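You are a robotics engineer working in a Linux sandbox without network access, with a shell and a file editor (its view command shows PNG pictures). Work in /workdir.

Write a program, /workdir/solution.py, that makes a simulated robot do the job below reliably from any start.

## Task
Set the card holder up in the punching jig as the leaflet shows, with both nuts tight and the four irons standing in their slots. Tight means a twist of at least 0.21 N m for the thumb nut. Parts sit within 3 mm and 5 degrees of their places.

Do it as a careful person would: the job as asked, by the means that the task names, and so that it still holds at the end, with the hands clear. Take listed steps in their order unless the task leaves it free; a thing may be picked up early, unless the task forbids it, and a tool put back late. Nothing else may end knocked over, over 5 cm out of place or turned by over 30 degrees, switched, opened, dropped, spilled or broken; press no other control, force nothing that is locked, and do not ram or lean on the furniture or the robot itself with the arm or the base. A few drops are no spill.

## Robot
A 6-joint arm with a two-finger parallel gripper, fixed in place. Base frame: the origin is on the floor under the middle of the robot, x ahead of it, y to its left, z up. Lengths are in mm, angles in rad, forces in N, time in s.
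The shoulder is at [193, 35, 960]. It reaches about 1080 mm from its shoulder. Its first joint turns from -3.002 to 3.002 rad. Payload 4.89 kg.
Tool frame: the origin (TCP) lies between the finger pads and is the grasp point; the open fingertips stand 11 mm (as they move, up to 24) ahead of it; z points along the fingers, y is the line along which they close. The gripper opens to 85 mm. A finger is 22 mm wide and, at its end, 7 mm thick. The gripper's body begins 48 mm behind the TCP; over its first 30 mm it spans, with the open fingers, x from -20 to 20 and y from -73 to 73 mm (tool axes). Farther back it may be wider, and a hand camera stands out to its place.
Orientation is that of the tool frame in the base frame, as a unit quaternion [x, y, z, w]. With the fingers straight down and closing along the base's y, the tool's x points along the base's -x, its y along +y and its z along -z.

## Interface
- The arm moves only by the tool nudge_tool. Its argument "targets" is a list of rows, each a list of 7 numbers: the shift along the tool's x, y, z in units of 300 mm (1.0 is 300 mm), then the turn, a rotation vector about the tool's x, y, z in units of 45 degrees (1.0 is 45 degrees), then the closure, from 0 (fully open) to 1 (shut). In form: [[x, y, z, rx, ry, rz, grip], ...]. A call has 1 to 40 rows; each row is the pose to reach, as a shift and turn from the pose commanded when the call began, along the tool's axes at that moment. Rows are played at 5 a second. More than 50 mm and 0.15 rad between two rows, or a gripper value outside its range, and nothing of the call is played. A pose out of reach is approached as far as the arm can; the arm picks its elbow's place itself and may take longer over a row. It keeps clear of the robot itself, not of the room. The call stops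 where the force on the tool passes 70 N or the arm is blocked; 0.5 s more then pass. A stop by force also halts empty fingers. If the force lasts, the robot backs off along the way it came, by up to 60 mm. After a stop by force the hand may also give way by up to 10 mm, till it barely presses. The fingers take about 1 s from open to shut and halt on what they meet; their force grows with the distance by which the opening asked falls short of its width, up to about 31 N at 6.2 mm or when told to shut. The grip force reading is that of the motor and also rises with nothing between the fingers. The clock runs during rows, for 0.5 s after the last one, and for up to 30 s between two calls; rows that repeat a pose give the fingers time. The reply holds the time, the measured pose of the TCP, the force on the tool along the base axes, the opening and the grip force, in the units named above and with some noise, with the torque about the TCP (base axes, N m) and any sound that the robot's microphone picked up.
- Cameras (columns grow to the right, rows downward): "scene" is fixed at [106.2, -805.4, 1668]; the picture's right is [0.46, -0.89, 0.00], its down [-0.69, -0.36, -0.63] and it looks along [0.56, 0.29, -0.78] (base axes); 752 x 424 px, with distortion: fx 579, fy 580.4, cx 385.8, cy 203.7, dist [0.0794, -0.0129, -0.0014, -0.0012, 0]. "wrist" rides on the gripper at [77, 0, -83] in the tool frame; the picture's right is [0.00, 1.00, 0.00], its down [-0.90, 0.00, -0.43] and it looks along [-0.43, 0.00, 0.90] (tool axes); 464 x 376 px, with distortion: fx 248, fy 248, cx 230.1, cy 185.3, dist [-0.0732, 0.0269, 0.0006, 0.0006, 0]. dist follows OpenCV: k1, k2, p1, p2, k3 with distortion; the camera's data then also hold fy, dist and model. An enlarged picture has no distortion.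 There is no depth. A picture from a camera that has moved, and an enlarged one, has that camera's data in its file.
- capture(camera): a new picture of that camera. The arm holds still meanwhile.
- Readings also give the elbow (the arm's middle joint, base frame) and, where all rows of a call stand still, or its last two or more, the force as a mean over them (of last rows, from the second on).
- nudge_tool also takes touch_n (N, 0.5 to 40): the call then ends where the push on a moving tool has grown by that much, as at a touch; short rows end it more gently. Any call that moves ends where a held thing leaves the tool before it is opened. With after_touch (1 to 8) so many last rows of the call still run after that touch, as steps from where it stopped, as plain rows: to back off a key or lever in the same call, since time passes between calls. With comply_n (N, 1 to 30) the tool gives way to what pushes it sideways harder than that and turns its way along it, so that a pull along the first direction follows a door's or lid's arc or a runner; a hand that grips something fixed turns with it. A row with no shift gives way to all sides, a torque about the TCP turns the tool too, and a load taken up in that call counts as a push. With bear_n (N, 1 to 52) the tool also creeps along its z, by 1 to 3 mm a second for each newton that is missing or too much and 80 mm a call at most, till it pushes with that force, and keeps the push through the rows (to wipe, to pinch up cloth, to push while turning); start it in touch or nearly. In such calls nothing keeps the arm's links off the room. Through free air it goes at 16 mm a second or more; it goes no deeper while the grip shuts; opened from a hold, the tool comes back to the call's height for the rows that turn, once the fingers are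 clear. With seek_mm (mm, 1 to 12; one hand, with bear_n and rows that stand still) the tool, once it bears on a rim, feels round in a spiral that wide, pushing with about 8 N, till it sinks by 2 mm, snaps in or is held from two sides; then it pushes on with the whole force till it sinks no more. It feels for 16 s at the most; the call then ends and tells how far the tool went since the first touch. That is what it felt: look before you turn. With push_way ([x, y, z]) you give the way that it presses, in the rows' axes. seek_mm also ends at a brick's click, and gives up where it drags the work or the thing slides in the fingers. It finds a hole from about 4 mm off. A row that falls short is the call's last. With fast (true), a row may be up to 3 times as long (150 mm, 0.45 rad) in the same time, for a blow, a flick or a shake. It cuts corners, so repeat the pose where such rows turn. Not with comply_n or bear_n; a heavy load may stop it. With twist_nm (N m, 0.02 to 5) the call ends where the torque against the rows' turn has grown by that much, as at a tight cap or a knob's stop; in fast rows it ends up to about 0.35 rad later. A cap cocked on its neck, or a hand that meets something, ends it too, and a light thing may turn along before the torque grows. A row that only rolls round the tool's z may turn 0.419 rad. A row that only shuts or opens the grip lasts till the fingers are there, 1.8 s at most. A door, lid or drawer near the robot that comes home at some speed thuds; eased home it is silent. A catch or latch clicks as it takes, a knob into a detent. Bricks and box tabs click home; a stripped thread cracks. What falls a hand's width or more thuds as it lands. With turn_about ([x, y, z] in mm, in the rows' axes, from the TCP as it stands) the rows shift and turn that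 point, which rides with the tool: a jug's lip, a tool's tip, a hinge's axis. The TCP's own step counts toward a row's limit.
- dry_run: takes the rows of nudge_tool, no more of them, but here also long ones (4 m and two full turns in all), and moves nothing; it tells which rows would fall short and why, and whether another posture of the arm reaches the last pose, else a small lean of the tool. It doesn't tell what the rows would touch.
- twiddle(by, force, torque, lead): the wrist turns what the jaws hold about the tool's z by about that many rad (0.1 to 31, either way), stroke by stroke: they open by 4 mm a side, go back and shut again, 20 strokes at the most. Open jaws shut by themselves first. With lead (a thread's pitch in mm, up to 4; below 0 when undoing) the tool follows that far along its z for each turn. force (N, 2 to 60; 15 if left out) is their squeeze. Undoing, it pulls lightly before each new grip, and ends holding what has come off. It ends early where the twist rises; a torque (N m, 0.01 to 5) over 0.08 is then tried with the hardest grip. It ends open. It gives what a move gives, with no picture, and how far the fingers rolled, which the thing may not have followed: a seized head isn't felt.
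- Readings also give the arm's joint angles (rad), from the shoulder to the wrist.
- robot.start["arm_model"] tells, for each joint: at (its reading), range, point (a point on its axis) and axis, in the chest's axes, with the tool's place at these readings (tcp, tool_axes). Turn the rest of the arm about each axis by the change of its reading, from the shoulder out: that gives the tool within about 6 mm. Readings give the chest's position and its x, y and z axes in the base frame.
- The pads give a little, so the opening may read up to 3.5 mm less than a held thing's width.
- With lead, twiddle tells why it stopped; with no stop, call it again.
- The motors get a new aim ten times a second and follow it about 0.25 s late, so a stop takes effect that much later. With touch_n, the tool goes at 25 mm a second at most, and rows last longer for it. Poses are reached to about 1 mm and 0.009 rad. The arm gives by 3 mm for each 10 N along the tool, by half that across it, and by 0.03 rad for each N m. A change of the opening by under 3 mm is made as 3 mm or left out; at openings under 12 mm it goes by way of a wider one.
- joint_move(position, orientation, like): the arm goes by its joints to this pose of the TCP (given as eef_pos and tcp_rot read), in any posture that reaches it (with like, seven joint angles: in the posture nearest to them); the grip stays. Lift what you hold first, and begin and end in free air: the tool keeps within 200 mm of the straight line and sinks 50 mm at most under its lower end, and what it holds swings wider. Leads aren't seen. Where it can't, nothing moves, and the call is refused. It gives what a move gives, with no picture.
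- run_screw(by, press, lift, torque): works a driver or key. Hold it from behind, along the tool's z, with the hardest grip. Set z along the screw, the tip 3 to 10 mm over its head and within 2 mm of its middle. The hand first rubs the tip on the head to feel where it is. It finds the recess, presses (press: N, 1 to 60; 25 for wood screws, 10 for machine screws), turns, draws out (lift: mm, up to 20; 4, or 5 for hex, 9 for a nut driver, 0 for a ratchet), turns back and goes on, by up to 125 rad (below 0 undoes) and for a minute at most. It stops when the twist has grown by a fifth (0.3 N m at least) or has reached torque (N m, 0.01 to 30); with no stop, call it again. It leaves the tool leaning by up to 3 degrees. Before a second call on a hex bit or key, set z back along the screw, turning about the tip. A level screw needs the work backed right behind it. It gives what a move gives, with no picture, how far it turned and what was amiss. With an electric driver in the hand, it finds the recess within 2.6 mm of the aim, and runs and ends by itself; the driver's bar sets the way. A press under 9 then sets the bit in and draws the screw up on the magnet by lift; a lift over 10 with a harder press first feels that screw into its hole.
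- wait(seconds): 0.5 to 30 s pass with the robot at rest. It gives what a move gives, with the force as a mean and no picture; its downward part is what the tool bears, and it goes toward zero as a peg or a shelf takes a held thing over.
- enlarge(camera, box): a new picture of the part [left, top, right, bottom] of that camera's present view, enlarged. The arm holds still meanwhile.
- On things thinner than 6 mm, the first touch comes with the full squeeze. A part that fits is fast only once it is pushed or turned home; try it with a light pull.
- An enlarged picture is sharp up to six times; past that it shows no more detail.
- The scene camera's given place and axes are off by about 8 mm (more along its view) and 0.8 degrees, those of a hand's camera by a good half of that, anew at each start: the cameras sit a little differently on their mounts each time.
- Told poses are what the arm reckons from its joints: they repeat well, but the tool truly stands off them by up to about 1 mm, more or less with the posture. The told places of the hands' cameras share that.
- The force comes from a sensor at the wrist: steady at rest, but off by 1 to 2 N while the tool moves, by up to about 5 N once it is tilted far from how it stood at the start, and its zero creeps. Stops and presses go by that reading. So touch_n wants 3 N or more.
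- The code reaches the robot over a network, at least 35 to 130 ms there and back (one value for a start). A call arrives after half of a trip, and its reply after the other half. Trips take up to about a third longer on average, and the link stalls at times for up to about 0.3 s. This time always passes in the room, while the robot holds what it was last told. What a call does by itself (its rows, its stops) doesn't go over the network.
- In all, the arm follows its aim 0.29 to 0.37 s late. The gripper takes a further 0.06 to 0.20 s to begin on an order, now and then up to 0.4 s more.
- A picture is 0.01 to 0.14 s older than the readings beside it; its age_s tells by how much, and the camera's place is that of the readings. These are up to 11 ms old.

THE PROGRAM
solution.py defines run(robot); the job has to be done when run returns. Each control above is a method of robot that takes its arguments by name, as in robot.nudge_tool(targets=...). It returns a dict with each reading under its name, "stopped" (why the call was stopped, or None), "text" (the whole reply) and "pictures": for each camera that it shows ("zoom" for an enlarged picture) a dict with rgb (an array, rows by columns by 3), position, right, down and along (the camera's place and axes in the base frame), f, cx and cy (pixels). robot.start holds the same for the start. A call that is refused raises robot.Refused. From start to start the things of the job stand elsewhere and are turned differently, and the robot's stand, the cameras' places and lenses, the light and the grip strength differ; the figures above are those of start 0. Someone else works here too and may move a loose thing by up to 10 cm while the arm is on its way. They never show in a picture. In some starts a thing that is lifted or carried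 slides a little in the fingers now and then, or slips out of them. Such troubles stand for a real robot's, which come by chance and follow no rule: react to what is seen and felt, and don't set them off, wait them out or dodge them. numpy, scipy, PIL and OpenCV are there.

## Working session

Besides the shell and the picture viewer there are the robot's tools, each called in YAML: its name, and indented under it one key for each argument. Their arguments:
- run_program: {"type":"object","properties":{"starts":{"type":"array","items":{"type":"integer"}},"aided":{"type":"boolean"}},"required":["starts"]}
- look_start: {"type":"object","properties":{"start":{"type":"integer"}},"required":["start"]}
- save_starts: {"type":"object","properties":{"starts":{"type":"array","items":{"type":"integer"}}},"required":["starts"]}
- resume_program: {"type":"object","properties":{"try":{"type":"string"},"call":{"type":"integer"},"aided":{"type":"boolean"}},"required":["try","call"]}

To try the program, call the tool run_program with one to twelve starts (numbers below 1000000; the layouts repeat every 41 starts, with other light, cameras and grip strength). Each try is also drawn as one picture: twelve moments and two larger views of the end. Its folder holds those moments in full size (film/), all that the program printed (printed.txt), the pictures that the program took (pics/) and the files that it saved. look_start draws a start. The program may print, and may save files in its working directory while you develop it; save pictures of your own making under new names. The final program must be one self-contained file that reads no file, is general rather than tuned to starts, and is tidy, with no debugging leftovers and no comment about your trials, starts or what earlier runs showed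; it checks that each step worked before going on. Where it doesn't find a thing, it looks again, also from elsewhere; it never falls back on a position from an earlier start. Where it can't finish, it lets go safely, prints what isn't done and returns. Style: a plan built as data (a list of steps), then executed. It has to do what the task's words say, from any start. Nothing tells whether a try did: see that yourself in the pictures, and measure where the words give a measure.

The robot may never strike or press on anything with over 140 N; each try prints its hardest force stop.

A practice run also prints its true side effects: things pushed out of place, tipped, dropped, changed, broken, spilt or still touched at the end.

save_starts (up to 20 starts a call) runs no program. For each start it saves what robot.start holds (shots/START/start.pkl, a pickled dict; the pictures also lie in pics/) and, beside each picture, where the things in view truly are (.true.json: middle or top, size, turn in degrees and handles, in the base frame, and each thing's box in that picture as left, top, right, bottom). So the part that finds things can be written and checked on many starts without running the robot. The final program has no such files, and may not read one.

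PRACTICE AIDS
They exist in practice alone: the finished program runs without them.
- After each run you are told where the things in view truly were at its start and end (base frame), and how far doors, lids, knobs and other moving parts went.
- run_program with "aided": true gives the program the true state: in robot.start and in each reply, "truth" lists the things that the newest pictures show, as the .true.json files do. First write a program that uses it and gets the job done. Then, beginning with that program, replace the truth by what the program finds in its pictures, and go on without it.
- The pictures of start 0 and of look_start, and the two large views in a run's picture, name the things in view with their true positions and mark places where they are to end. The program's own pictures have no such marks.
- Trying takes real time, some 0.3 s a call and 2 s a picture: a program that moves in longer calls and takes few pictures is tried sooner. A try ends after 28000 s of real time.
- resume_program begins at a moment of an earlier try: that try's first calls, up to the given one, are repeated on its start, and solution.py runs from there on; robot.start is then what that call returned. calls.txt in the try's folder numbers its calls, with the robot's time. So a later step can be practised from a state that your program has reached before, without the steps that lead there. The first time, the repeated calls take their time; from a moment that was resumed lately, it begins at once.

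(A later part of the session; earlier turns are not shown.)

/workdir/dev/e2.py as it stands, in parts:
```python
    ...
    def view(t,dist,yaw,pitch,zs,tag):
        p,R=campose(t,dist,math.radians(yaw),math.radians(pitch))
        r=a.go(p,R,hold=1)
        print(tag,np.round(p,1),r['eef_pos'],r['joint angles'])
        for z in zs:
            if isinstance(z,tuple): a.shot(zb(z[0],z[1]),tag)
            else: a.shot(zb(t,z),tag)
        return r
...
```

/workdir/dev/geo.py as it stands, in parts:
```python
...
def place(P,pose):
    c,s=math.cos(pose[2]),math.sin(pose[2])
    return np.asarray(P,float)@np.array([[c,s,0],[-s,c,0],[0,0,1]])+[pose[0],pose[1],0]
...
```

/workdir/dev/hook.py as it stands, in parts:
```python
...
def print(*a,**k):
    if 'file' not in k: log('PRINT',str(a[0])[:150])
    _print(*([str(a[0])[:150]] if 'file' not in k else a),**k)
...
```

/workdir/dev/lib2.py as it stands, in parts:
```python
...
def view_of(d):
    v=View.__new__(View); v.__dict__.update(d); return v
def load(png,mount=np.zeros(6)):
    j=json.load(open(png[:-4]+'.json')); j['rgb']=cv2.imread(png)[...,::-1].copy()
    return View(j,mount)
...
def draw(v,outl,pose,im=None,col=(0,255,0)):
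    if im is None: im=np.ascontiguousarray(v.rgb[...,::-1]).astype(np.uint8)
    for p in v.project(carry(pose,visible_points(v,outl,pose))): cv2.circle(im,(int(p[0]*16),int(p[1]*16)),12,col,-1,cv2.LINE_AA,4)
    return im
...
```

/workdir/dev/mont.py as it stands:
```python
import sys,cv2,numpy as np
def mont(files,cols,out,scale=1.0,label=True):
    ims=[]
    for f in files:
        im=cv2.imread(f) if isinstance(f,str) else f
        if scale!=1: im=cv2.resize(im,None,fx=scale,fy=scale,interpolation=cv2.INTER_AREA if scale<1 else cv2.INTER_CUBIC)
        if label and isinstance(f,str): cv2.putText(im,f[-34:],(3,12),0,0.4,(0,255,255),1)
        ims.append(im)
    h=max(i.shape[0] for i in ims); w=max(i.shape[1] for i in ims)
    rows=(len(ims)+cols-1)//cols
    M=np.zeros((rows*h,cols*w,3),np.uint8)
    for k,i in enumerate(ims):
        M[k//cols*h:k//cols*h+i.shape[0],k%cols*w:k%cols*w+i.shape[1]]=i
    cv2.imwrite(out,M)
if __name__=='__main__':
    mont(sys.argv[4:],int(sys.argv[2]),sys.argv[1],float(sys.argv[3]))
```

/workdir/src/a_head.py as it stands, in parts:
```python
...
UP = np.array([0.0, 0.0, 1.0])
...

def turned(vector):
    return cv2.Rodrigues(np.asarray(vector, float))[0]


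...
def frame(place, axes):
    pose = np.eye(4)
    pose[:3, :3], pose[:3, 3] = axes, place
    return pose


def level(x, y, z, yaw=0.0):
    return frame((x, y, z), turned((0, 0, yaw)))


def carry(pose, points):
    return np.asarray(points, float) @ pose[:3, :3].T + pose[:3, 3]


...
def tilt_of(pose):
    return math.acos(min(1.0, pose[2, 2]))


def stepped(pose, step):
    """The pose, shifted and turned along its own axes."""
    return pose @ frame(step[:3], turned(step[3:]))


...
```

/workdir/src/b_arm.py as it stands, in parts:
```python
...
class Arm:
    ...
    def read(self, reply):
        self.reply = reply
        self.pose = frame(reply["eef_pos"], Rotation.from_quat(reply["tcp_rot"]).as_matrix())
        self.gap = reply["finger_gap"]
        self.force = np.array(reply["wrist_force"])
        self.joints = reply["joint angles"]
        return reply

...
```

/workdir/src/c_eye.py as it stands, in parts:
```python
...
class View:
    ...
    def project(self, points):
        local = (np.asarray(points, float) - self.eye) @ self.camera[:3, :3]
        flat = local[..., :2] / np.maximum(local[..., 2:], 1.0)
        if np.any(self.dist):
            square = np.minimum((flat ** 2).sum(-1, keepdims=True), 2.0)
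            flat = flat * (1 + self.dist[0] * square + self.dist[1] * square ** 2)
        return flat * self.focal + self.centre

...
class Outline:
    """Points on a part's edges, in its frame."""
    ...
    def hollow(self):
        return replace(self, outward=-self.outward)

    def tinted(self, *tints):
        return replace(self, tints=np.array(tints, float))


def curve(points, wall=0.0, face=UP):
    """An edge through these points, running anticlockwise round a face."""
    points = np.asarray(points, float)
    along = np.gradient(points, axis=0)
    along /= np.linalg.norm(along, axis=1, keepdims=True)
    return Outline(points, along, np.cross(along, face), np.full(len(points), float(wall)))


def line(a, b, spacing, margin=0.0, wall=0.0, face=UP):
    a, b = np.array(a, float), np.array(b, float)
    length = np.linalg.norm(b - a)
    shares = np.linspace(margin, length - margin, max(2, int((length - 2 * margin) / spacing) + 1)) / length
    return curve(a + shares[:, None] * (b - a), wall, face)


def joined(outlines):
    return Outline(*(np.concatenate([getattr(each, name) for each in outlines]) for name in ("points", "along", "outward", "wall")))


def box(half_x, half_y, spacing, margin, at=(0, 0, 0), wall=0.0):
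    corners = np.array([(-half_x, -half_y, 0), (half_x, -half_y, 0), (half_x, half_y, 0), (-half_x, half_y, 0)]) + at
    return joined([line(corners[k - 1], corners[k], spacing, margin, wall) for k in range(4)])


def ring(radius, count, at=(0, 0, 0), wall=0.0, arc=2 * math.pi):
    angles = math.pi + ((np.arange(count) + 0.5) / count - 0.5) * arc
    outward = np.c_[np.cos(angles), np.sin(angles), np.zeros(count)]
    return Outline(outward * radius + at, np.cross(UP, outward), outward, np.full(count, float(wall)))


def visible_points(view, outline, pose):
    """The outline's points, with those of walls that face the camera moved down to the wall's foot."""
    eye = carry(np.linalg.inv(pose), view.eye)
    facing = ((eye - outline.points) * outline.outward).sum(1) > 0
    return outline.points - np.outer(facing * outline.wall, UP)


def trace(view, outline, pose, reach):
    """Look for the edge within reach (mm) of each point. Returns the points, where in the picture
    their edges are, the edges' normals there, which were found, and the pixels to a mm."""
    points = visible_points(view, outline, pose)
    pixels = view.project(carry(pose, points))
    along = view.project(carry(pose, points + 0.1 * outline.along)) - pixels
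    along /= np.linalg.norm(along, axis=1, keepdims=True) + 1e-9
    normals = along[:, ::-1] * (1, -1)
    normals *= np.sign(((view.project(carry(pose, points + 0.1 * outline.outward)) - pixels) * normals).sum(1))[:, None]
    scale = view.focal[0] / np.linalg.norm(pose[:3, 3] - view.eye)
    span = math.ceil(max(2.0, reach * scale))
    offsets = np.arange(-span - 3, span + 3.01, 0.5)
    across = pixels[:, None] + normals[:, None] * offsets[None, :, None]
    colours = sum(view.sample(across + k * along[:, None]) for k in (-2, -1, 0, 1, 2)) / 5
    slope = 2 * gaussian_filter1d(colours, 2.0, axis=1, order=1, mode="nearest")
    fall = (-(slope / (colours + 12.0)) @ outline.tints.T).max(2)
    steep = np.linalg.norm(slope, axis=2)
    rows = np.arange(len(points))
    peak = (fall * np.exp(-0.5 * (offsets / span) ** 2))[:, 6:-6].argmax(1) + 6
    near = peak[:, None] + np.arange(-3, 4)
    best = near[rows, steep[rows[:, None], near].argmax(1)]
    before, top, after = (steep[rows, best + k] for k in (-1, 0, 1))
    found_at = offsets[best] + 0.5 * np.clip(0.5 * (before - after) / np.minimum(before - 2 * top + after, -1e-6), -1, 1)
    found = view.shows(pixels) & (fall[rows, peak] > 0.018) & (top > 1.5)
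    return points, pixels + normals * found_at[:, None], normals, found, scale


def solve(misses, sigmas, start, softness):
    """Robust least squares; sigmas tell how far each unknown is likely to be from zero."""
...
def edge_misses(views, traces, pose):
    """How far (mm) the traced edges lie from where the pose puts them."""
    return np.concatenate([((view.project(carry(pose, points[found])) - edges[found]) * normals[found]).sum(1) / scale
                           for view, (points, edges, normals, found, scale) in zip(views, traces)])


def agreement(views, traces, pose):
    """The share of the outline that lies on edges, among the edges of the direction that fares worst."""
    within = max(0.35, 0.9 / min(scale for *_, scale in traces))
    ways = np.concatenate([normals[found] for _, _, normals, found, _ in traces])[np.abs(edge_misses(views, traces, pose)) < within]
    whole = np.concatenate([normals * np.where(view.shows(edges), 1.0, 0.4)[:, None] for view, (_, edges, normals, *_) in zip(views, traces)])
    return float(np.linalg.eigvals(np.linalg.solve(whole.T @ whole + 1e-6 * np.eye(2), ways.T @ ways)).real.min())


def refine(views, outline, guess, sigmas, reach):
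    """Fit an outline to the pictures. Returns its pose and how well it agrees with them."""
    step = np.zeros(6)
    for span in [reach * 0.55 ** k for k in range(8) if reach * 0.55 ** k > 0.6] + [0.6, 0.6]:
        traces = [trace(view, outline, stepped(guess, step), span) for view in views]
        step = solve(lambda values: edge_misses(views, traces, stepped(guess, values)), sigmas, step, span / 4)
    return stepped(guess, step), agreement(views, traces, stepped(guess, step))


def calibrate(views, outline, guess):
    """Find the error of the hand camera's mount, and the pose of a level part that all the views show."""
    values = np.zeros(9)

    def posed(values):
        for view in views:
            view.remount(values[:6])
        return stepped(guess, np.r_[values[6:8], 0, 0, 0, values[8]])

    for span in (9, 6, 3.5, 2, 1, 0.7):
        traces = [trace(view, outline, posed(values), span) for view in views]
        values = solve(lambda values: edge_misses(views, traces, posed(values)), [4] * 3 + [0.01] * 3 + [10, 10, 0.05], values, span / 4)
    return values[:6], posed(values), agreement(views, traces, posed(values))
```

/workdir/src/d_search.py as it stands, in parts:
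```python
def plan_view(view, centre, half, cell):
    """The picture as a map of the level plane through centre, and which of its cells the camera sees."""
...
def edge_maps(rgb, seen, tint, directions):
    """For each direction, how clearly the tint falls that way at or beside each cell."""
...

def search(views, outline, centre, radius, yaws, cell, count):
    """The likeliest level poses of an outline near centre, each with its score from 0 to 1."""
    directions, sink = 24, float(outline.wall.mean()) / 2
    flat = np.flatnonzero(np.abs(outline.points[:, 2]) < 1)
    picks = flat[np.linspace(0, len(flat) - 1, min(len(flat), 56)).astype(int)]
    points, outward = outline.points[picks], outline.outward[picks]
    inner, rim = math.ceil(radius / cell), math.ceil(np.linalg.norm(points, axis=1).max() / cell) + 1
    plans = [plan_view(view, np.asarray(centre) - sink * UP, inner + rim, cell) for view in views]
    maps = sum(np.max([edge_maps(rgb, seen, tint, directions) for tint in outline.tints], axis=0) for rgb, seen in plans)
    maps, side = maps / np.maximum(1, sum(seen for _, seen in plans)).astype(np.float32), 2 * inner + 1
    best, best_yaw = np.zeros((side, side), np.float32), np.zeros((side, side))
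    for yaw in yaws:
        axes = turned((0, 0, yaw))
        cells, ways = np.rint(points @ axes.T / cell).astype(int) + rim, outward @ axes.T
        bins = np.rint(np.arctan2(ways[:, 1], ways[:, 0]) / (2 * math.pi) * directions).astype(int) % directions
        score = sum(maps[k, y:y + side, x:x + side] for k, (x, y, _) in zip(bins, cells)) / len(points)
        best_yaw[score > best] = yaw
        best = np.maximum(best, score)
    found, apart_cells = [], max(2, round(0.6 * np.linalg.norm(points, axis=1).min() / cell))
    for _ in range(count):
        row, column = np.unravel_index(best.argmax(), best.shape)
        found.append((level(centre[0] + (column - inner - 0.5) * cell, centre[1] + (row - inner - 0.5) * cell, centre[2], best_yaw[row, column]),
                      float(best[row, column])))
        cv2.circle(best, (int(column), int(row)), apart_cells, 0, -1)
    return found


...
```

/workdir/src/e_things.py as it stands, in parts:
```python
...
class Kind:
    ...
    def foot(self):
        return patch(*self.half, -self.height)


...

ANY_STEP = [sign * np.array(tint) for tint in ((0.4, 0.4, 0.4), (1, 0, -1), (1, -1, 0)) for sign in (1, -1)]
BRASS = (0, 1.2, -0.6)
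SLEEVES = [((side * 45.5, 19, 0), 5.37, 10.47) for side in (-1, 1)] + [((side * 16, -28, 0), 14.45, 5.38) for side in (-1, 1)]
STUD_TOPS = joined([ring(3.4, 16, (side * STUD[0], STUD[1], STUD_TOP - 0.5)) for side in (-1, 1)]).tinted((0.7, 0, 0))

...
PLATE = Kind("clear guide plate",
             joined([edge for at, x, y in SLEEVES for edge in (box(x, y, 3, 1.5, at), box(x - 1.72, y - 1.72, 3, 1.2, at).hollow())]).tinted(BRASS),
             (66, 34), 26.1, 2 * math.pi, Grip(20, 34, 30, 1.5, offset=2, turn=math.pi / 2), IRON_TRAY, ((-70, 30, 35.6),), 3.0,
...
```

```bash
cd /workdir; grep -h -E "DROPPED|no drop|survey|STOP.*row" runs/026*/log.txt | cut -c1-140
```

```text
 44   66s survey [ 0.5  2.8 -4.2 -7.7  6.5 14.7] punc[668.5 -10.9 763.6 y-90.0 t0.0] leat[589.9 307.4 761.6 y-97.9 t0.0] iron[588.6 -306.5 7
 61   89s DROPPED thumb nut [673. -86. 765.] ([703.0, -175.0, 765.0], -84.0, 180)
 85  119s DROPPED narrow stitching iron [684.   7. 765.] ([745.0, -6.0, 762.0], -115.0, 99)
107  149s DROPPED wide stitching iron [642.   6. 765.] ([694.0, -113.0, 754.0], 89.0, 90)
130  177s DROPPED thumb nut [ 651. -308.  765.] ([624.0, -399.0, 770.0], -90.0, 0)
152  205s DROPPED narrow stitching iron [688. -55. 765.] ([668.0, -62.0, 768.0], 145.0, 90)
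175  236s DROPPED wide stitching iron [ 639. -135.  765.] ([628.0, -136.0, 762.0], -41.0, 95)
 32   53s survey [ 2.4 -3.1 -1.  -9.9  1.8  0.9] leat[519.7 80.8 761.7 y-88.8 t0.0] punc[676.5 -223.2 763.7 y-99.1 t0.0] iron[522.7 -480.9 7
 51   79s DROPPED thumb nut [ 644. -350.  765.] ([666.0, -371.0, 765.0], -68.0, 180)
 74  109s DROPPED narrow stitching iron [ 664. -259.  765.] ([475.0, -468.0, 863.0], -89.0, 0)
 96  137s DROPPED wide stitching iron [ 549. -426.  765.] ([475.0, -513.0, 807.0], -89.0, 1)
120  168s DROPPED thumb nut [ 652. -301.  765.] ([561.0, -591.0, 770.0], -89.0, 0)
144  201s DROPPED narrow stitching iron [ 689. -270.  765.] ([477.0, -558.0, 807.0], -89.0, 1)
167  234s DROPPED wide stitching iron [ 645. -242.  765.] ([478.0, -603.0, 807.0], -89.0, 1)
 41   65s survey [ 1.5 -2.1 -1.6 -1.7 -0.9  3.2] punc[669.4 -310.0 764.0 y-90.1 t0.0] iron[574.5 -604.4 762.0 y-93.6 t0.0] leat[582.2 1.7 76
 58   89s DROPPED thumb nut [ 644. -552.  765.] ([616.0, -637.0, 770.0], -89.0, 0)
 80  116s DROPPED narrow stitching iron [ 611. -469.  765.] ([605.0, -604.0, 769.0], 105.0, 90)
103  149s DROPPED wide stitching iron [ 643. -293.  765.] ([586.0, -313.0, 761.0], -88.0, 98)
126  180s DROPPED thumb nut [ 644. -587.  765.] ([615.0, -686.0, 770.0], -87.0, 0)
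148  210s DROPPED narrow stitching iron [ 688. -354.  765.] ([685.0, -383.0, 768.0], -2.0, 90)
176  246s DROPPED wide stitching iron [ 635. -423.  765.] ([628.0, -459.0, 764.0], -56.0, 97)
 32   51s survey [ 1.6 -1.4 -8.8 -7.2 -3.2  0.6] iron[674.9 -565.8 762.1 y-89.4 t0.0] punc[769.7 -310.2 764.1 y-90.0 t0.0] leat[726.4 10.6 7
 49   76s DROPPED thumb nut [ 756. -255.  765.] ([759.0, -275.0, 779.0], -21.0, 0)
 72  108s DROPPED narrow stitching iron [ 780. -289.  765.] ([743.0, -364.0, 768.0], 153.0, 90)
 94  138s DROPPED wide stitching iron [ 727. -370.  765.] ([754.0, -461.0, 764.0], -74.0, 100)
118  169s DROPPED thumb nut [ 748. -513.  765.] ([735.0, -600.0, 770.0], -66.0, 0)
140  197s DROPPED narrow stitching iron [ 748. -453.  765.] ([693.0, -525.0, 769.0], -175.0, 90)
162  226s DROPPED wide stitching iron [ 722. -454.  765.] ([728.0, -646.0, 765.0], 170.0, 92)
```

```bash
cd /workdir && cut -c1-170 runs/026_start6/log.txt | sed -n 3,22p; python3 dev/mont.py tmp/m.png 3 0.7 $(ls runs/026_start6/film/*.png | sed -n '5p;6p;7p;8p;10p;12p')
```

```text
 37   60s  found [560.9 -529.9 785.9 y-88.6 t0.0] 0.80 T[-0.9 -1.1  0.1] y-0 t0 wrist 0.3 lean 0.00
 43   72s    STOP nudge_tool INJECTED: the held thing left the tool [644.2, -350.1, 852.7]
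 43   72s the arm stopped: INJECTED: the held thing left the tool
 51   79s DROPPED thumb nut [ 644. -350.  765.] ([666.0, -371.0, 765.0], -68.0, 180)
 60   89s  found [474.1 -467.3 859.7 y-89.1 t0.0] 1.00 T[-0.1 -0.7  0.3] y0 t1 wrist 0.5 lean 0.00
 66  103s    STOP nudge_tool INJECTED: the held thing left the tool [664.4, -258.9, 915.8]
 66  103s the arm stopped: INJECTED: the held thing left the tool
 74  109s DROPPED narrow stitching iron [ 664. -259.  765.] ([475.0, -468.0, 863.0], -89.0, 0)
 83  120s  found [475.1 -512.4 859.7 y-88.7 t0.0] 0.87 T[-0.1 -0.6  0.3] y-0 t1 wrist 0.5 lean 0.00
 89  132s    STOP nudge_tool INJECTED: the held thing left the tool [549.3, -426.5, 915.5]
 89  132s the arm stopped: INJECTED: the held thing left the tool
 96  137s DROPPED wide stitching iron [ 549. -426.  765.] ([475.0, -513.0, 807.0], -89.0, 1)
106  149s  found [561.6 -589.9 786.1 y-88.6 t0.0] 0.90 T[-0.6 -1.1 -0.1] y-0 t0 wrist -0.0 lean 0.00
112  161s    STOP nudge_tool INJECTED: the held thing left the tool [652.1, -300.6, 853.8]
112  161s the arm stopped: INJECTED: the held thing left the tool
120  168s DROPPED thumb nut [ 652. -301.  765.] ([561.0, -591.0, 770.0], -89.0, 0)
129  179s  found [476.0 -557.3 859.7 y-88.9 t0.0] 1.00 T[ 1.  -0.7  0.3] y-0 t1 wrist 0.4 lean 0.00
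136  195s    STOP nudge_tool INJECTED: the held thing left the tool [688.9, -270.4, 924.4]
136  195s the arm stopped: INJECTED: the held thing left the tool
144  201s DROPPED narrow stitching iron [ 689. -270.  765.] ([477.0, -558.0, 807.0], -89.0, 1)
```

View /workdir/tmp/m.png

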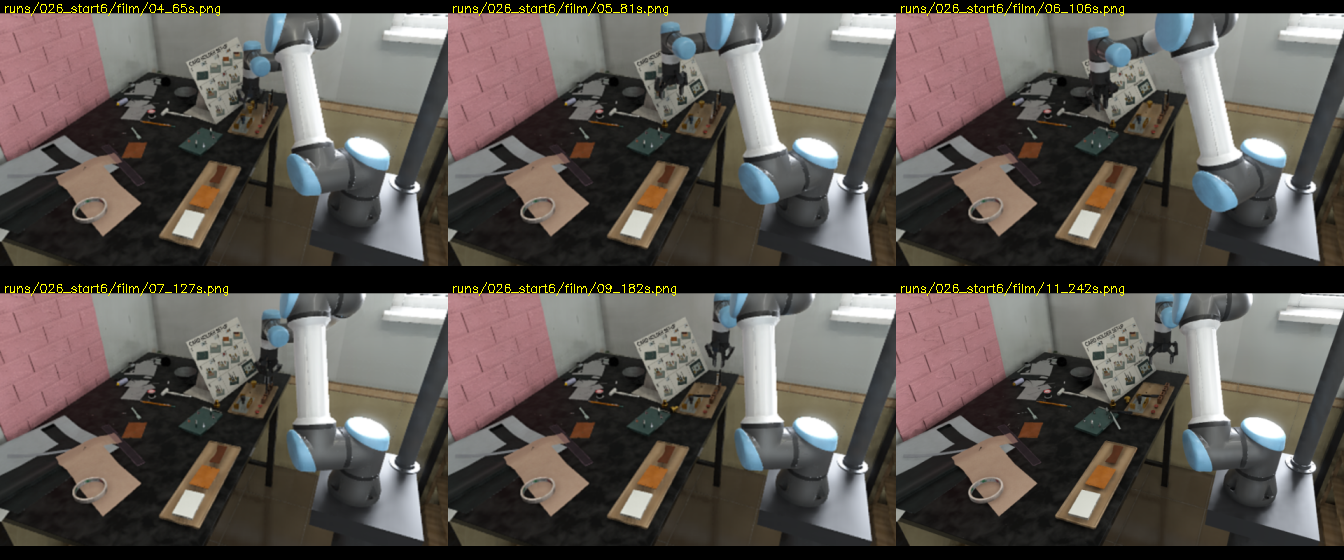

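```bash
cd /workdir && cat > dev/v4.py <<'E'
exec(open('/workdir/dev/lib2.py').read())
ims=[]
for s in (7,9,10,6):
    for d in pickle.load(open(f'runs/026_start{s}/drops.pkl','rb')):
        if d['close'] and d['truth'].get('tilt',0)>20: ims.append(np.ascontiguousarray(d['close'][0]['rgb'][...,::-1]))
mont(ims,5,'tmp/m.png',0.66)
E
python3 dev/v4.py
```

```text
(no output)
```

View /workdir/tmp/m.png

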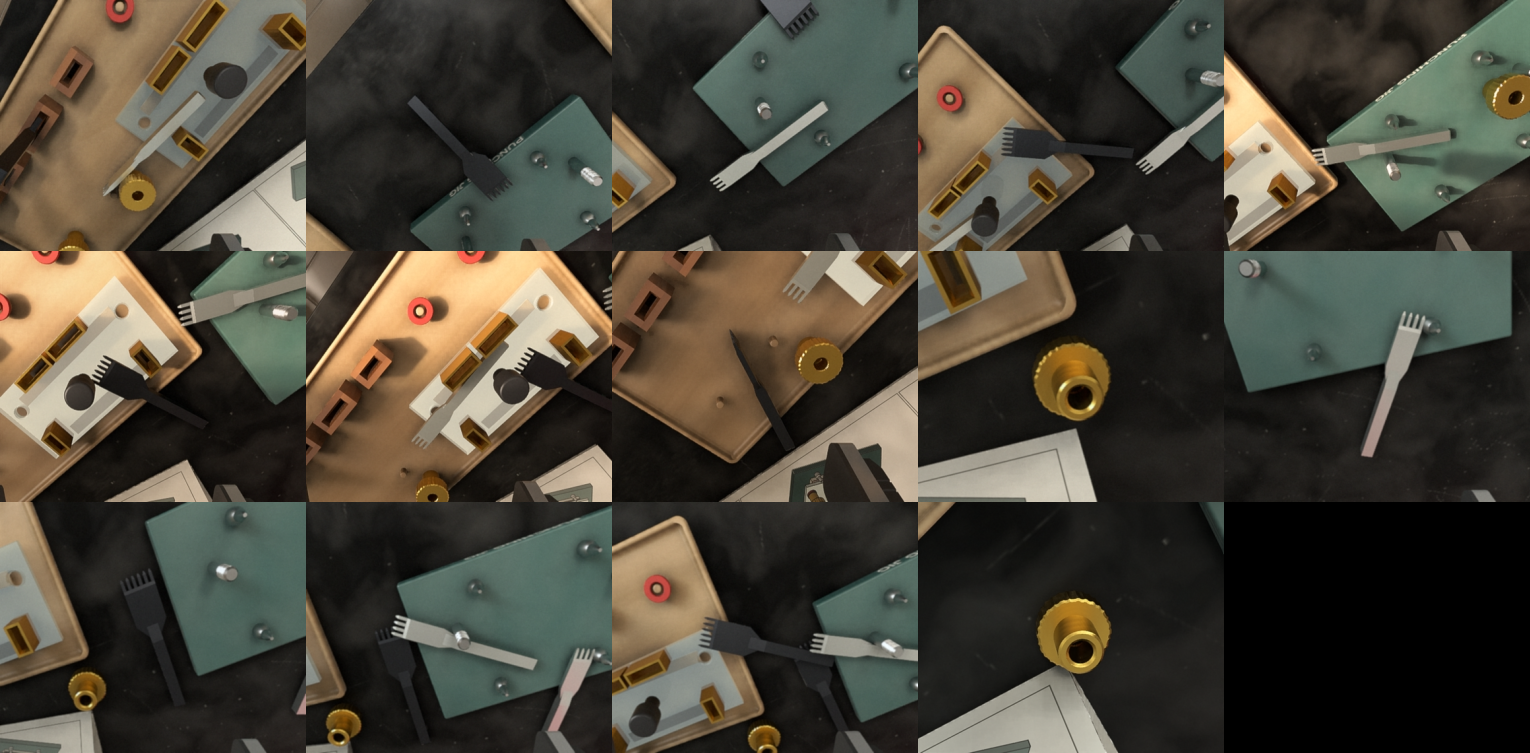

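```bash
cd /workdir && for s in 4 5 8; do grep " held " runs/025_start$s/log.txt | grep -E "gap (19|20|18|17)" | cut -c15-130; done | awk '{print}' | head -40; python3 dev/mont.py tmp/m.png 2 1 $(ls runs/025_start4/pics/*zoom.png | tail -2)
```

```text
d [0.5 -0.1 -0.1 y-0.0 t0.2] 0.79 wide[1.1 -0.1 -1.0 y-0.0 t1.5]0.86 gap 18.1 T[-1.4  0.9 -0.2] y-30 t0
d [-0.2 0.2 -0.2 y-0.1 t0.1] 0.52 wide[-0.2 0.3 -0.2 y-0.1 t0.1]0.52 gap 19.6 T[-0.7 -0.6 -3.2] y0 t1
d [0.7 0.6 -0.1 y-0.0 t0.2] 1.00 wide[0.7 0.6 0.0 y-0.0 t1.9]1.00 gap 18.1 T[-1.2  1.   0.3] y-30 t0
d [0.1 0.0 -0.1 y-0.0 t0.2] 0.79 wide[0.6 0.0 -0.7 y0.0 t1.5]0.79 gap 17.9 T[-0.9  0.1  0.9] y-29 t0
d [0.1 0.1 0.0 y-0.1 t0.1] 0.56 wide[0.1 0.1 0.0 y-0.1 t0.1]0.56 gap 19.6 T[ 0.2 -0.3 -2. ] y-0 t0
d [0.5 0.8 -0.1 y0.0 t0.1] 0.93 wide[0.6 0.8 -0.1 y0.0 t1.7]0.93 gap 17.9 T[-1.1  0.6  1. ] y-29 t0
d [-0.2 -0.3 0.2 y0.1 t0.2] 0.56 wide[-0.2 -0.4 0.2 y0.1 t0.1]0.56 gap 19.6 T[ 0.2 -0.7 -2.2] y0 t0
d [0.2 0.6 -0.1 y0.0 t0.1] 1.00 wide[0.2 0.6 0.1 y0.0 t1.8]0.86 gap 17.9 T[-1.3  0.9  1.8] y-30 t0
d [-1.1 -0.2 -0.4 y-0.4 t2.7] 0.32 wide[-0.2 0.6 -1.7 y0.2 t1.4]0.40 gap 19.6 T[ 0.5 -1.5 -5.2] y1 t2
d [-0.5 0.6 -0.1 y-0.0 t0.1] 0.86 wide[-0.4 0.6 -0.3 y0.0 t1.6]0.86 gap 17.9 T[-0.   0.9  1.3] y-30 t0
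d [0.0 -0.2 0.0 y0.1 t0.2] 0.59 wide[0.0 -0.2 0.1 y0.1 t0.2]0.59 gap 19.6 T[ 0.2 -0.3 -1.6] y-0 t0
d [0.3 -0.3 -0.1 y-0.0 t0.1] 1.00 wide[0.1 -0.3 0.2 y0.0 t1.8]0.93 gap 17.9 T[-0.8  0.5  1.7] y-30 t0
d [-0.2 0.1 0.3 y0.0 t0.2] 0.43 wide[-0.2 0.2 0.4 y-0.0 t0.1]0.41 gap 20.0 T[ 0.1 -0.4 -2.3] y-0 t0
d [0.2 0.3 -0.1 y-0.0 t0.1] 1.00 wide[0.1 0.3 0.1 y-0.0 t1.6]1.00 gap 17.9 T[-1.   0.5  1.4] y-28 t0
d [-1.1 -0.4 0.0 y0.1 t0.7] 0.46 wide[-1.1 -0.4 0.0 y0.1 t0.7]0.46 gap 19.6 T[ 0.2 -0.4 -3.2] y-0 t1
d [0.6 0.1 -0.1 y-0.0 t0.1] 0.79 wide[0.8 0.1 -0.3 y0.0 t0.8]0.86 gap 17.2 T[-1.6  0.9  1.6] y-45 t0
d [-0.0 -0.9 -0.4 y-0.1 t2.0] 0.45 wide[-0.0 -0.9 -0.5 y-0.0 t2.0]0.45 gap 19.6 T[ 0.2 -0.5 -3. ] y-0 t2
d [0.3 0.6 -0.1 y-0.0 t0.2] 0.72 wide[0.9 0.7 -0.8 y0.0 t1.2]0.79 gap 18.1 T[ 0.1 -0.3  0.9] y-30 t0
d [-1.0 -0.3 -0.1 y0.0 t0.3] 0.59 wide[-1.0 -0.3 -0.1 y0.0 t0.3]0.59 gap 19.6 T[ 0.9  1.1 -2.6] y-0 t0
d [0.6 1.3 -0.1 y0.0 t0.1] 0.73 wide[0.9 1.3 -0.4 y0.0 t1.1]0.87 gap 18.1 T[ 0.7 -0.9  0.9] y-90 t0
d [-0.9 -0.0 0.0 y-0.0 t0.5] 0.55 wide[-0.9 -0.0 0.0 y-0.0 t0.5]0.55 gap 19.6 T[ 0.7  0.4 -3.1] y-0 t0
d [0.6 0.3 -0.0 y0.0 t0.1] 0.79 wide[0.5 0.3 0.1 y0.0 t0.7]0.79 gap 18.1 T[ 0.7 -0.5  1.6] y-88 t0
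d [-0.5 -0.2 -0.2 y-0.0 t0.2] 0.50 wide[-0.5 -0.1 -0.3 y-0.0 t0.3]0.50 gap 19.6 T[ 0.6  1.  -2.3] y-0 t0
d [0.3 0.8 -0.0 y-0.0 t0.1] 0.80 wide[0.2 0.8 0.1 y0.0 t0.9]0.80 gap 18.1 T[ 1.2 -0.5  1. ] y-89 t0
d [-0.1 -0.1 -0.2 y-0.1 t0.4] 0.65 wide[-0.1 -0.0 -0.2 y-0.1 t0.4]0.66 gap 19.6 T[ 0.7  0.7 -2. ] y0 t0
d [0.5 1.0 -0.0 y-0.0 t0.1] 0.86 wide[0.3 1.0 0.3 y0.0 t1.2]0.80 gap 18.1 T[ 0.2 -0.5  1. ] y-59 t0
d [-1.2 -0.5 0.0 y1.1 t0.4] 0.15 wide[-0.5 0.7 -5.0 y-3.4 t0.9]0.42 gap 19.6 T[ 1.7  1.1 -9.8] y-5 t2
d [0.7 0.1 0.0 y-0.0 t0.0] 0.79 wide[0.5 0.1 0.3 y0.0 t0.4]0.79 gap 17.7 T[ 0.5 -1.6  1.6] y-36 t0
d [-0.7 -0.0 -0.0 y0.4 t0.5] 0.62 wide[-0.7 -0.0 -0.0 y0.4 t0.5]0.62 gap 19.6 T[ 0.7  0.7 -2.5] y-0 t0
d [0.9 -0.5 -0.0 y-0.0 t0.0] 0.42 wide[0.2 -0.0 -0.8 y0.0 t14.5]0.36 gap 18.1 T[-4.7 -8.1  0.8] y-86 t0
d [-0.4 -0.3 0.2 y0.0 t0.3] 0.74 wide[-0.3 -0.3 0.2 y0.0 t0.3]0.74 gap 19.6 T[ 1.   0.4 -2.8] y0 t0
```

View /workdir/tmp/m.png

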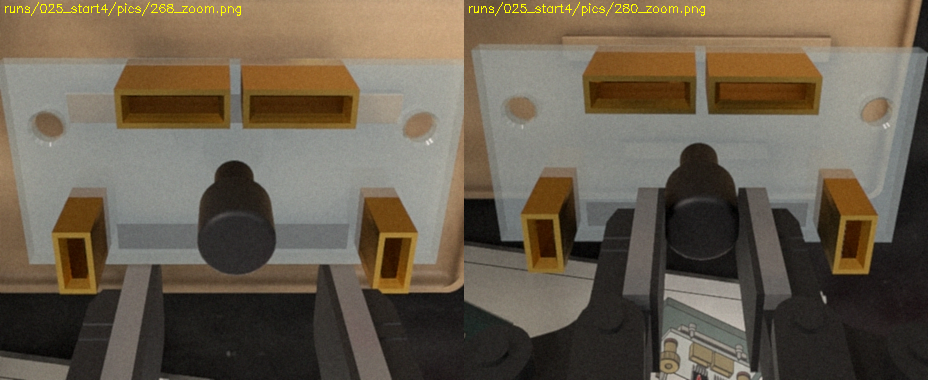

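```bash
cd /workdir && cp -r src tmp/src_v1 && python3 - <<'E'
def sub(p,a,b,n=1):
    s=open(p).read(); assert s.count(a)>=1,(p,a); open(p,'w').write(s.replace(a,b,n))
def cut(p,a,b,new):
    s=open(p).read(); i=s.index(a); j=s.index(b,i) if b else len(s); open(p,'w').write(s[:i]+new+s[j:])
p='src/a_head.py'
sub(p,'''def turned(vector):''','''def unit(vectors):
    return vectors / (np.linalg.norm(vectors, axis=-1, keepdims=True) + 1e-12)


def turned(vector):''')
sub(p,'''def stepped(pose, step):
    """The pose, shifted and turned along its own axes."""
    return pose @ frame(step[:3], turned(step[3:]))
''','''def stepped(pose, step, pivot=(0, 0, 0)):
    """The pose, shifted along its own axes and turned about one of its points."""
    axes = turned(step[3:])
    return pose @ frame(np.add(step[:3], pivot) - axes @ pivot, axes)
''')
p='src/c_eye.py'
sub(p,'''        return replace(self, tints=np.array(tints, float))
''','''        return replace(self, tints=np.array(tints, float))

    def seen(self, eye):
        """The edges of walls that face the eye move down to the wall's foot."""
        facing = ((eye - self.points) * self.outward).sum(1) > 0
        return replace(self, points=self.points - np.outer(facing * self.wall, UP))


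class Solid:
    """A part made of convex pieces, each given by its corners."""

    def __init__(self, pieces, spacing, tints):
        self.pieces, self.spacing, self.tints = pieces, spacing, np.array(tints, float)
        self.points, self.wall = np.concatenate(pieces), np.zeros(1)

    def seen(self, eye):
        """The silhouette from this place."""
        ahead = unit(self.points.mean(0) - eye)
        right = unit(np.cross(ahead, (0.36, 0.48, 0.8)))
        plane = np.linalg.norm(eye) * np.array([right, np.cross(right, ahead)]).T

        def flat(points):
            return (points - eye) @ plane / ((points - eye) @ ahead)[:, None]

        hulls = [piece[cv2.convexHull(flat(piece).astype(np.float32), returnPoints=False)[:, 0]] for piece in self.pieces]
        sides = [(corners, unit(np.roll(corners, -1, 0) - corners)[:, ::-1] * (1, -1)) for corners in map(flat, hulls)]
        points, along = [], []
        for k, hull in enumerate(hulls):
            edges = np.roll(hull, -1, 0) - hull
            marks = np.r_[0, np.cumsum(np.linalg.norm(np.roll(sides[k][0], -1, 0) - sides[k][0], axis=1))]
            stops = np.arange(self.spacing / 2, marks[-1], self.spacing)
            edge = np.searchsorted(marks, stops) - 1
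            spots = hull[edge] + edges[edge] * ((stops - marks[edge]) / np.diff(marks)[edge])[:, None]
            free = np.ones(len(spots), bool)
            for corners, normals in sides[:k] + sides[k + 1:]:
                free &= (flat(spots) @ normals.T - (corners * normals).sum(1)).max(1) > 0.1
            points.append(spots[free])
            along.append(unit(edges[edge][free]))
        points, along = np.concatenate(points), np.concatenate(along)
        return Outline(points, along, unit(np.cross(points - eye, along)), np.zeros(len(points)), self.tints)


def slabs(*sections, at=(0, 0)):
    """The corners of level rectangles, each given by half its length and width, and its height."""
    return np.array([(at[0] + i * half_x, at[1] + j * half_y, z) for half_x, half_y, z in sections for i in (-1, 1) for j in (-1, 1)])


def drum(radius, top, foot):
    return np.concatenate([ring(radius, 32, (0, 0, z)).points for z in (top, foot)])
''')
cut(p,'def visible_points','def trace','')
sub(p,'''    points = visible_points(view, outline, pose)
''','''    outline = outline.seen(carry(np.linalg.inv(pose), view.eye))
    points = outline.points
''')
sub(p,'''    along = view.project(carry(pose, points + 0.1 * outline.along)) - pixels
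    along /= np.linalg.norm(along, axis=1, keepdims=True) + 1e-9
''','''    along = unit(view.project(carry(pose, points + 0.1 * outline.along)) - pixels)
''')
sub(p,'''    along = np.gradient(points, axis=0)
    along /= np.linalg.norm(along, axis=1, keepdims=True)
''','''    along = unit(np.gradient(points, axis=0))
''')
cut(p,'def refine(','def calibrate','''def refine(views, outline, guess, sigmas, reach, pivot=(0, 0, 0)):
    """Fit an outline to the pictures. Returns its pose and how well it agrees with them."""
    step = np.zeros(6)
    for span in [reach * 0.55 ** k for k in range(8) if reach * 0.55 ** k > 0.6] + [0.6, 0.6]:
        traces = [trace(view, outline, stepped(guess, step, pivot), span) for view in views]
        step = solve(lambda values: edge_misses(views, traces, stepped(guess, values, pivot)), sigmas, step, span / 4)
    return stepped(guess, step, pivot), agreement(views, traces, stepped(guess, step, pivot))


''')
p='src/d_search.py'
cut(p,'def search(',None,'''def stencil(shape, pose, eye, centre, cell, directions):
    """Some points of the outline, cast from the eye on the map round centre: their cells and the directions that they face."""
    outline = shape.seen(carry(np.linalg.inv(pose), eye))
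    picks = np.linspace(0, len(outline.points) - 1, min(len(outline.points), 64)).astype(int)

    def cast(points):
        rays = carry(pose, points[picks]) - eye
        return (eye - centre + rays * (centre[2] - eye[2]) / rays[:, 2:])[:, :2]

    points = cast(outline.points)
    ways = (cast(outline.points + 0.1 * outline.along) - points)[:, ::-1] * (1, -1)
    ways *= np.sign(((cast(outline.points + 0.1 * outline.outward) - points) * ways).sum(1))[:, None]
    bins = np.rint(np.arctan2(ways[:, 1], ways[:, 0]) / (2 * math.pi) * directions).astype(int) % directions
    return np.rint(points / cell).astype(int), bins


def search(views, shape, poses, radius, cell, count):
    """The likeliest among these poses, each moved level by up to radius. Returns them with their scores, from 0 to 1."""
    directions, inner = 24, math.ceil(radius / cell)
    centre = np.mean([carry(pose, shape.points).mean(0) for pose in poses], axis=0) - shape.wall.mean() / 2 * UP
    eyes = [view.eye if radius < 0.4 * np.linalg.norm(view.eye - centre) else centre + 1e4 * UP for view in views]
    stencils = [[stencil(shape, pose, eye, centre, cell, directions) for eye in eyes] for pose in poses]
    rim, side = max(np.abs(cells).max() for each in stencils for cells, _ in each) + 1, 2 * inner + 1
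    maps = [np.max([edge_maps(rgb, seen, tint, directions) for tint in shape.tints], axis=0)
            for rgb, seen in (plan_view(view, centre, inner + rim, cell) for view in views)]
    best, which = np.zeros((side, side), np.float32), np.zeros((side, side), int)
    for index, each in enumerate(stencils):
        score = sum(sum(edges[k, y:y + side, x:x + side] for k, (x, y) in zip(bins, cells + rim)) / len(bins)
                    for edges, (cells, bins) in zip(maps, each)) / len(views)
        which[score > best] = index
        best = np.maximum(best, score)
    found = []
    for _ in range(count):
        row, column = np.unravel_index(best.argmax(), best.shape)
        found.append((level((column - inner - 0.5) * cell, (row - inner - 0.5) * cell, 0) @ poses[which[row, column]], float(best[row, column])))
        cv2.circle(best, (int(column), int(row)), max(2, round(0.4 * rim)), 0, -1)
    return found


def size_of(shape):
    return float(np.linalg.norm(shape.points - shape.points.mean(0), axis=1).max())


def grain(shape):
    """The cell of a map and the step in yaw that suit a shape's size."""
    cell = float(np.clip(min(size_of(shape) / 25, np.ptp(shape.points[:, :2], axis=0).min() / 6), 0.7, 3.0))
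    return cell, 1.5 * cell / size_of(shape)


def swung(pose, yaws, pivot=(0, 0, 0)):
    """The pose, turned by each of these about the vertical through one of its points."""
    return [stepped(pose, (0, 0, 0, *(yaw * pose[2, :3])), pivot) for yaw in yaws]


def locate(views, shape, guess, sigmas, radius, swing):
    """The best fit within radius and swing of the guess, and its agreement."""
    fits = [refine(views, shape, guess, sigmas, 3.0)]
    if fits[0][1] < 0.6:
        cell, step = grain(shape)
        poses = swung(guess, step * np.arange(-int(swing / step), int(swing / step) + 1))
        fits += [refine(views, shape, pose, sigmas, 2.5 * cell) for pose, _ in search(views, shape, poses, radius, cell, 3)]
    return max(fits, key=lambda fit: fit[1])
''')
p='src/e_things.py'
sub(p,'''ANY_STEP = [''','''def iron_body(blade, tints):
    return Solid([slabs((4, 4, 0), (4, 4, -56.5), (4, 3.3, -60)), slabs((4, 3.3, -60), (blade, 1.8, -70.3), (blade, 1.8, -94), (blade - 1, 0.8, -104.5))], 2.0, tints)


ANY_STEP = [''')
sub(p,'''STUD_TOPS =''','''NUT_BODY = Solid([drum(13.7, 0, -12), drum(8, -12, -31)], 1.5, [BRASS])
STUD_TOPS =''')
sub(p,'''             joined([edge for at, x, y in SLEEVES for edge in (box(x, y, 3, 1.5, at), box(x - 1.72, y - 1.72, 3, 1.2, at).hollow())]).tinted(BRASS),''',
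'''             Solid([slabs((x, y, 0), (x, y, -20.6), at=at) for at, x, y in SLEEVES], 2.5, [BRASS]),''')
sub('dev/lib2.py','visible_points(v,outl,pose)','outl.seen(carry(np.linalg.inv(pose),v.eye)).points')
sub('dev/lib2.py','v.__dict__.update(d);','v.__dict__.update(d); v.rgb=v.rgb.astype(np.float32);')
E
cat > dev/v5.py <<'E'
exec(open('/workdir/dev/lib2.py').read())
def rest(tilt,roll,h): return stepped(level(0,0,h/2),(0,0,0,0,tilt,0),(0,0,-h/2))@level(0,0,0,roll)
ims=[]
for s in (7,9,10,6):
    for d in pickle.load(open(f'runs/026_start{s}/drops.pkl','rb')):
        if not(d['close'] and d['truth'].get('tilt',0)>20): continue
        t0=time.time(); V=[view_of(x) for x in d['close']]; c=d['truth']['centre']
        if 'nut' in d['kind']: shape,h,R=NUT_BODY,31,[rest(math.pi,0,31)]; yaws=[0]
        else: shape,h=iron_body(7 if 'narrow' in d['kind'] else 11,ANY_STEP),105; R=[rest(math.pi/2,r,105) for r in (0,math.pi/2)]; yaws=np.arange(0,6.28,.04)
        poses=[p for r in R for p in swung(level(*c)@r,yaws,(0,0,-h/2))]
        L=search(V,shape,poses,8,1.2,2)
        p,sh=max((refine(V,shape,q,(4,4,4,.15,.15,.2 if h>50 else 0),r,(0,0,-h/2)) for q,_ in L for r in (3,6)),key=lambda f:f[1])
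        print(s,d['kind'][:6],'%.2f %.2f'%(L[0][1],sh),np.round(carry(p,(0,0,-h/2))-c,1),'tilt %.0f/%d'%(math.degrees(tilt_of(p)),d['truth']['tilt']),'roll %.2f %.2f'%tuple(p[2,:2]),'%.1fs'%(time.time()-t0))
        ims.append(draw(V[0],shape,p))
mont([ims[k] for k in (0,2,3,4,7,8,9,10)],4,'tmp/m.png',0.85)
E
python3 dev/v5.py
```

```text
7 narrow 0.84 0.47 [-0.8 -1.   0.2] tilt 89/90 roll -1.00 -0.01 0.7s
7 wide s 0.91 0.52 [ 0.3 -0.6  0.7] tilt 95/98 roll 0.19 0.98 0.7s
7 narrow 0.97 0.65 [ 0.5 -1.   0.5] tilt 88/90 roll -0.31 0.95 0.7s
7 wide s 0.89 0.59 [ 0.4 -1.  -1.9] tilt 95/97 roll -0.30 0.95 0.7s
9 narrow 0.87 0.49 [ 1.6 -0.9 -2.6] tilt 93/90 roll -0.36 0.93 0.7s
9 wide s 0.85 0.48 [-10.2  -3.9   8.2] tilt 85/100 roll -0.89 0.44 0.7s
9 narrow 0.82 0.83 [-0.6 -0.   0.4] tilt 90/90 roll 0.01 1.00 0.7s
9 wide s 0.92 0.77 [-0.4  0.1  1. ] tilt 93/92 roll -1.00 -0.02 0.7s
10 thumb  0.96 0.74 [-0.6 -0.5 -0. ] tilt 179/180 roll -0.01 0.00 0.2s
10 narrow 0.88 0.70 [-1.7 -0.6  0.4] tilt 100/99 roll 0.00 0.99 0.7s
10 wide s 0.89 0.53 [-1.4 -1.   0.2] tilt 90/90 roll -0.05 1.00 0.7s
10 narrow 0.91 0.72 [-0.7 -2.2 -0.1] tilt 90/90 roll -0.32 0.95 0.6s
10 wide s 0.88 0.57 [-0.8 -1.1  0.1] tilt 90/95 roll -0.31 0.95 0.7s
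6 thumb  0.93 0.68 [ 0.8  1.  -0.7] tilt 179/180 roll -0.01 -0.00 0.1s
```

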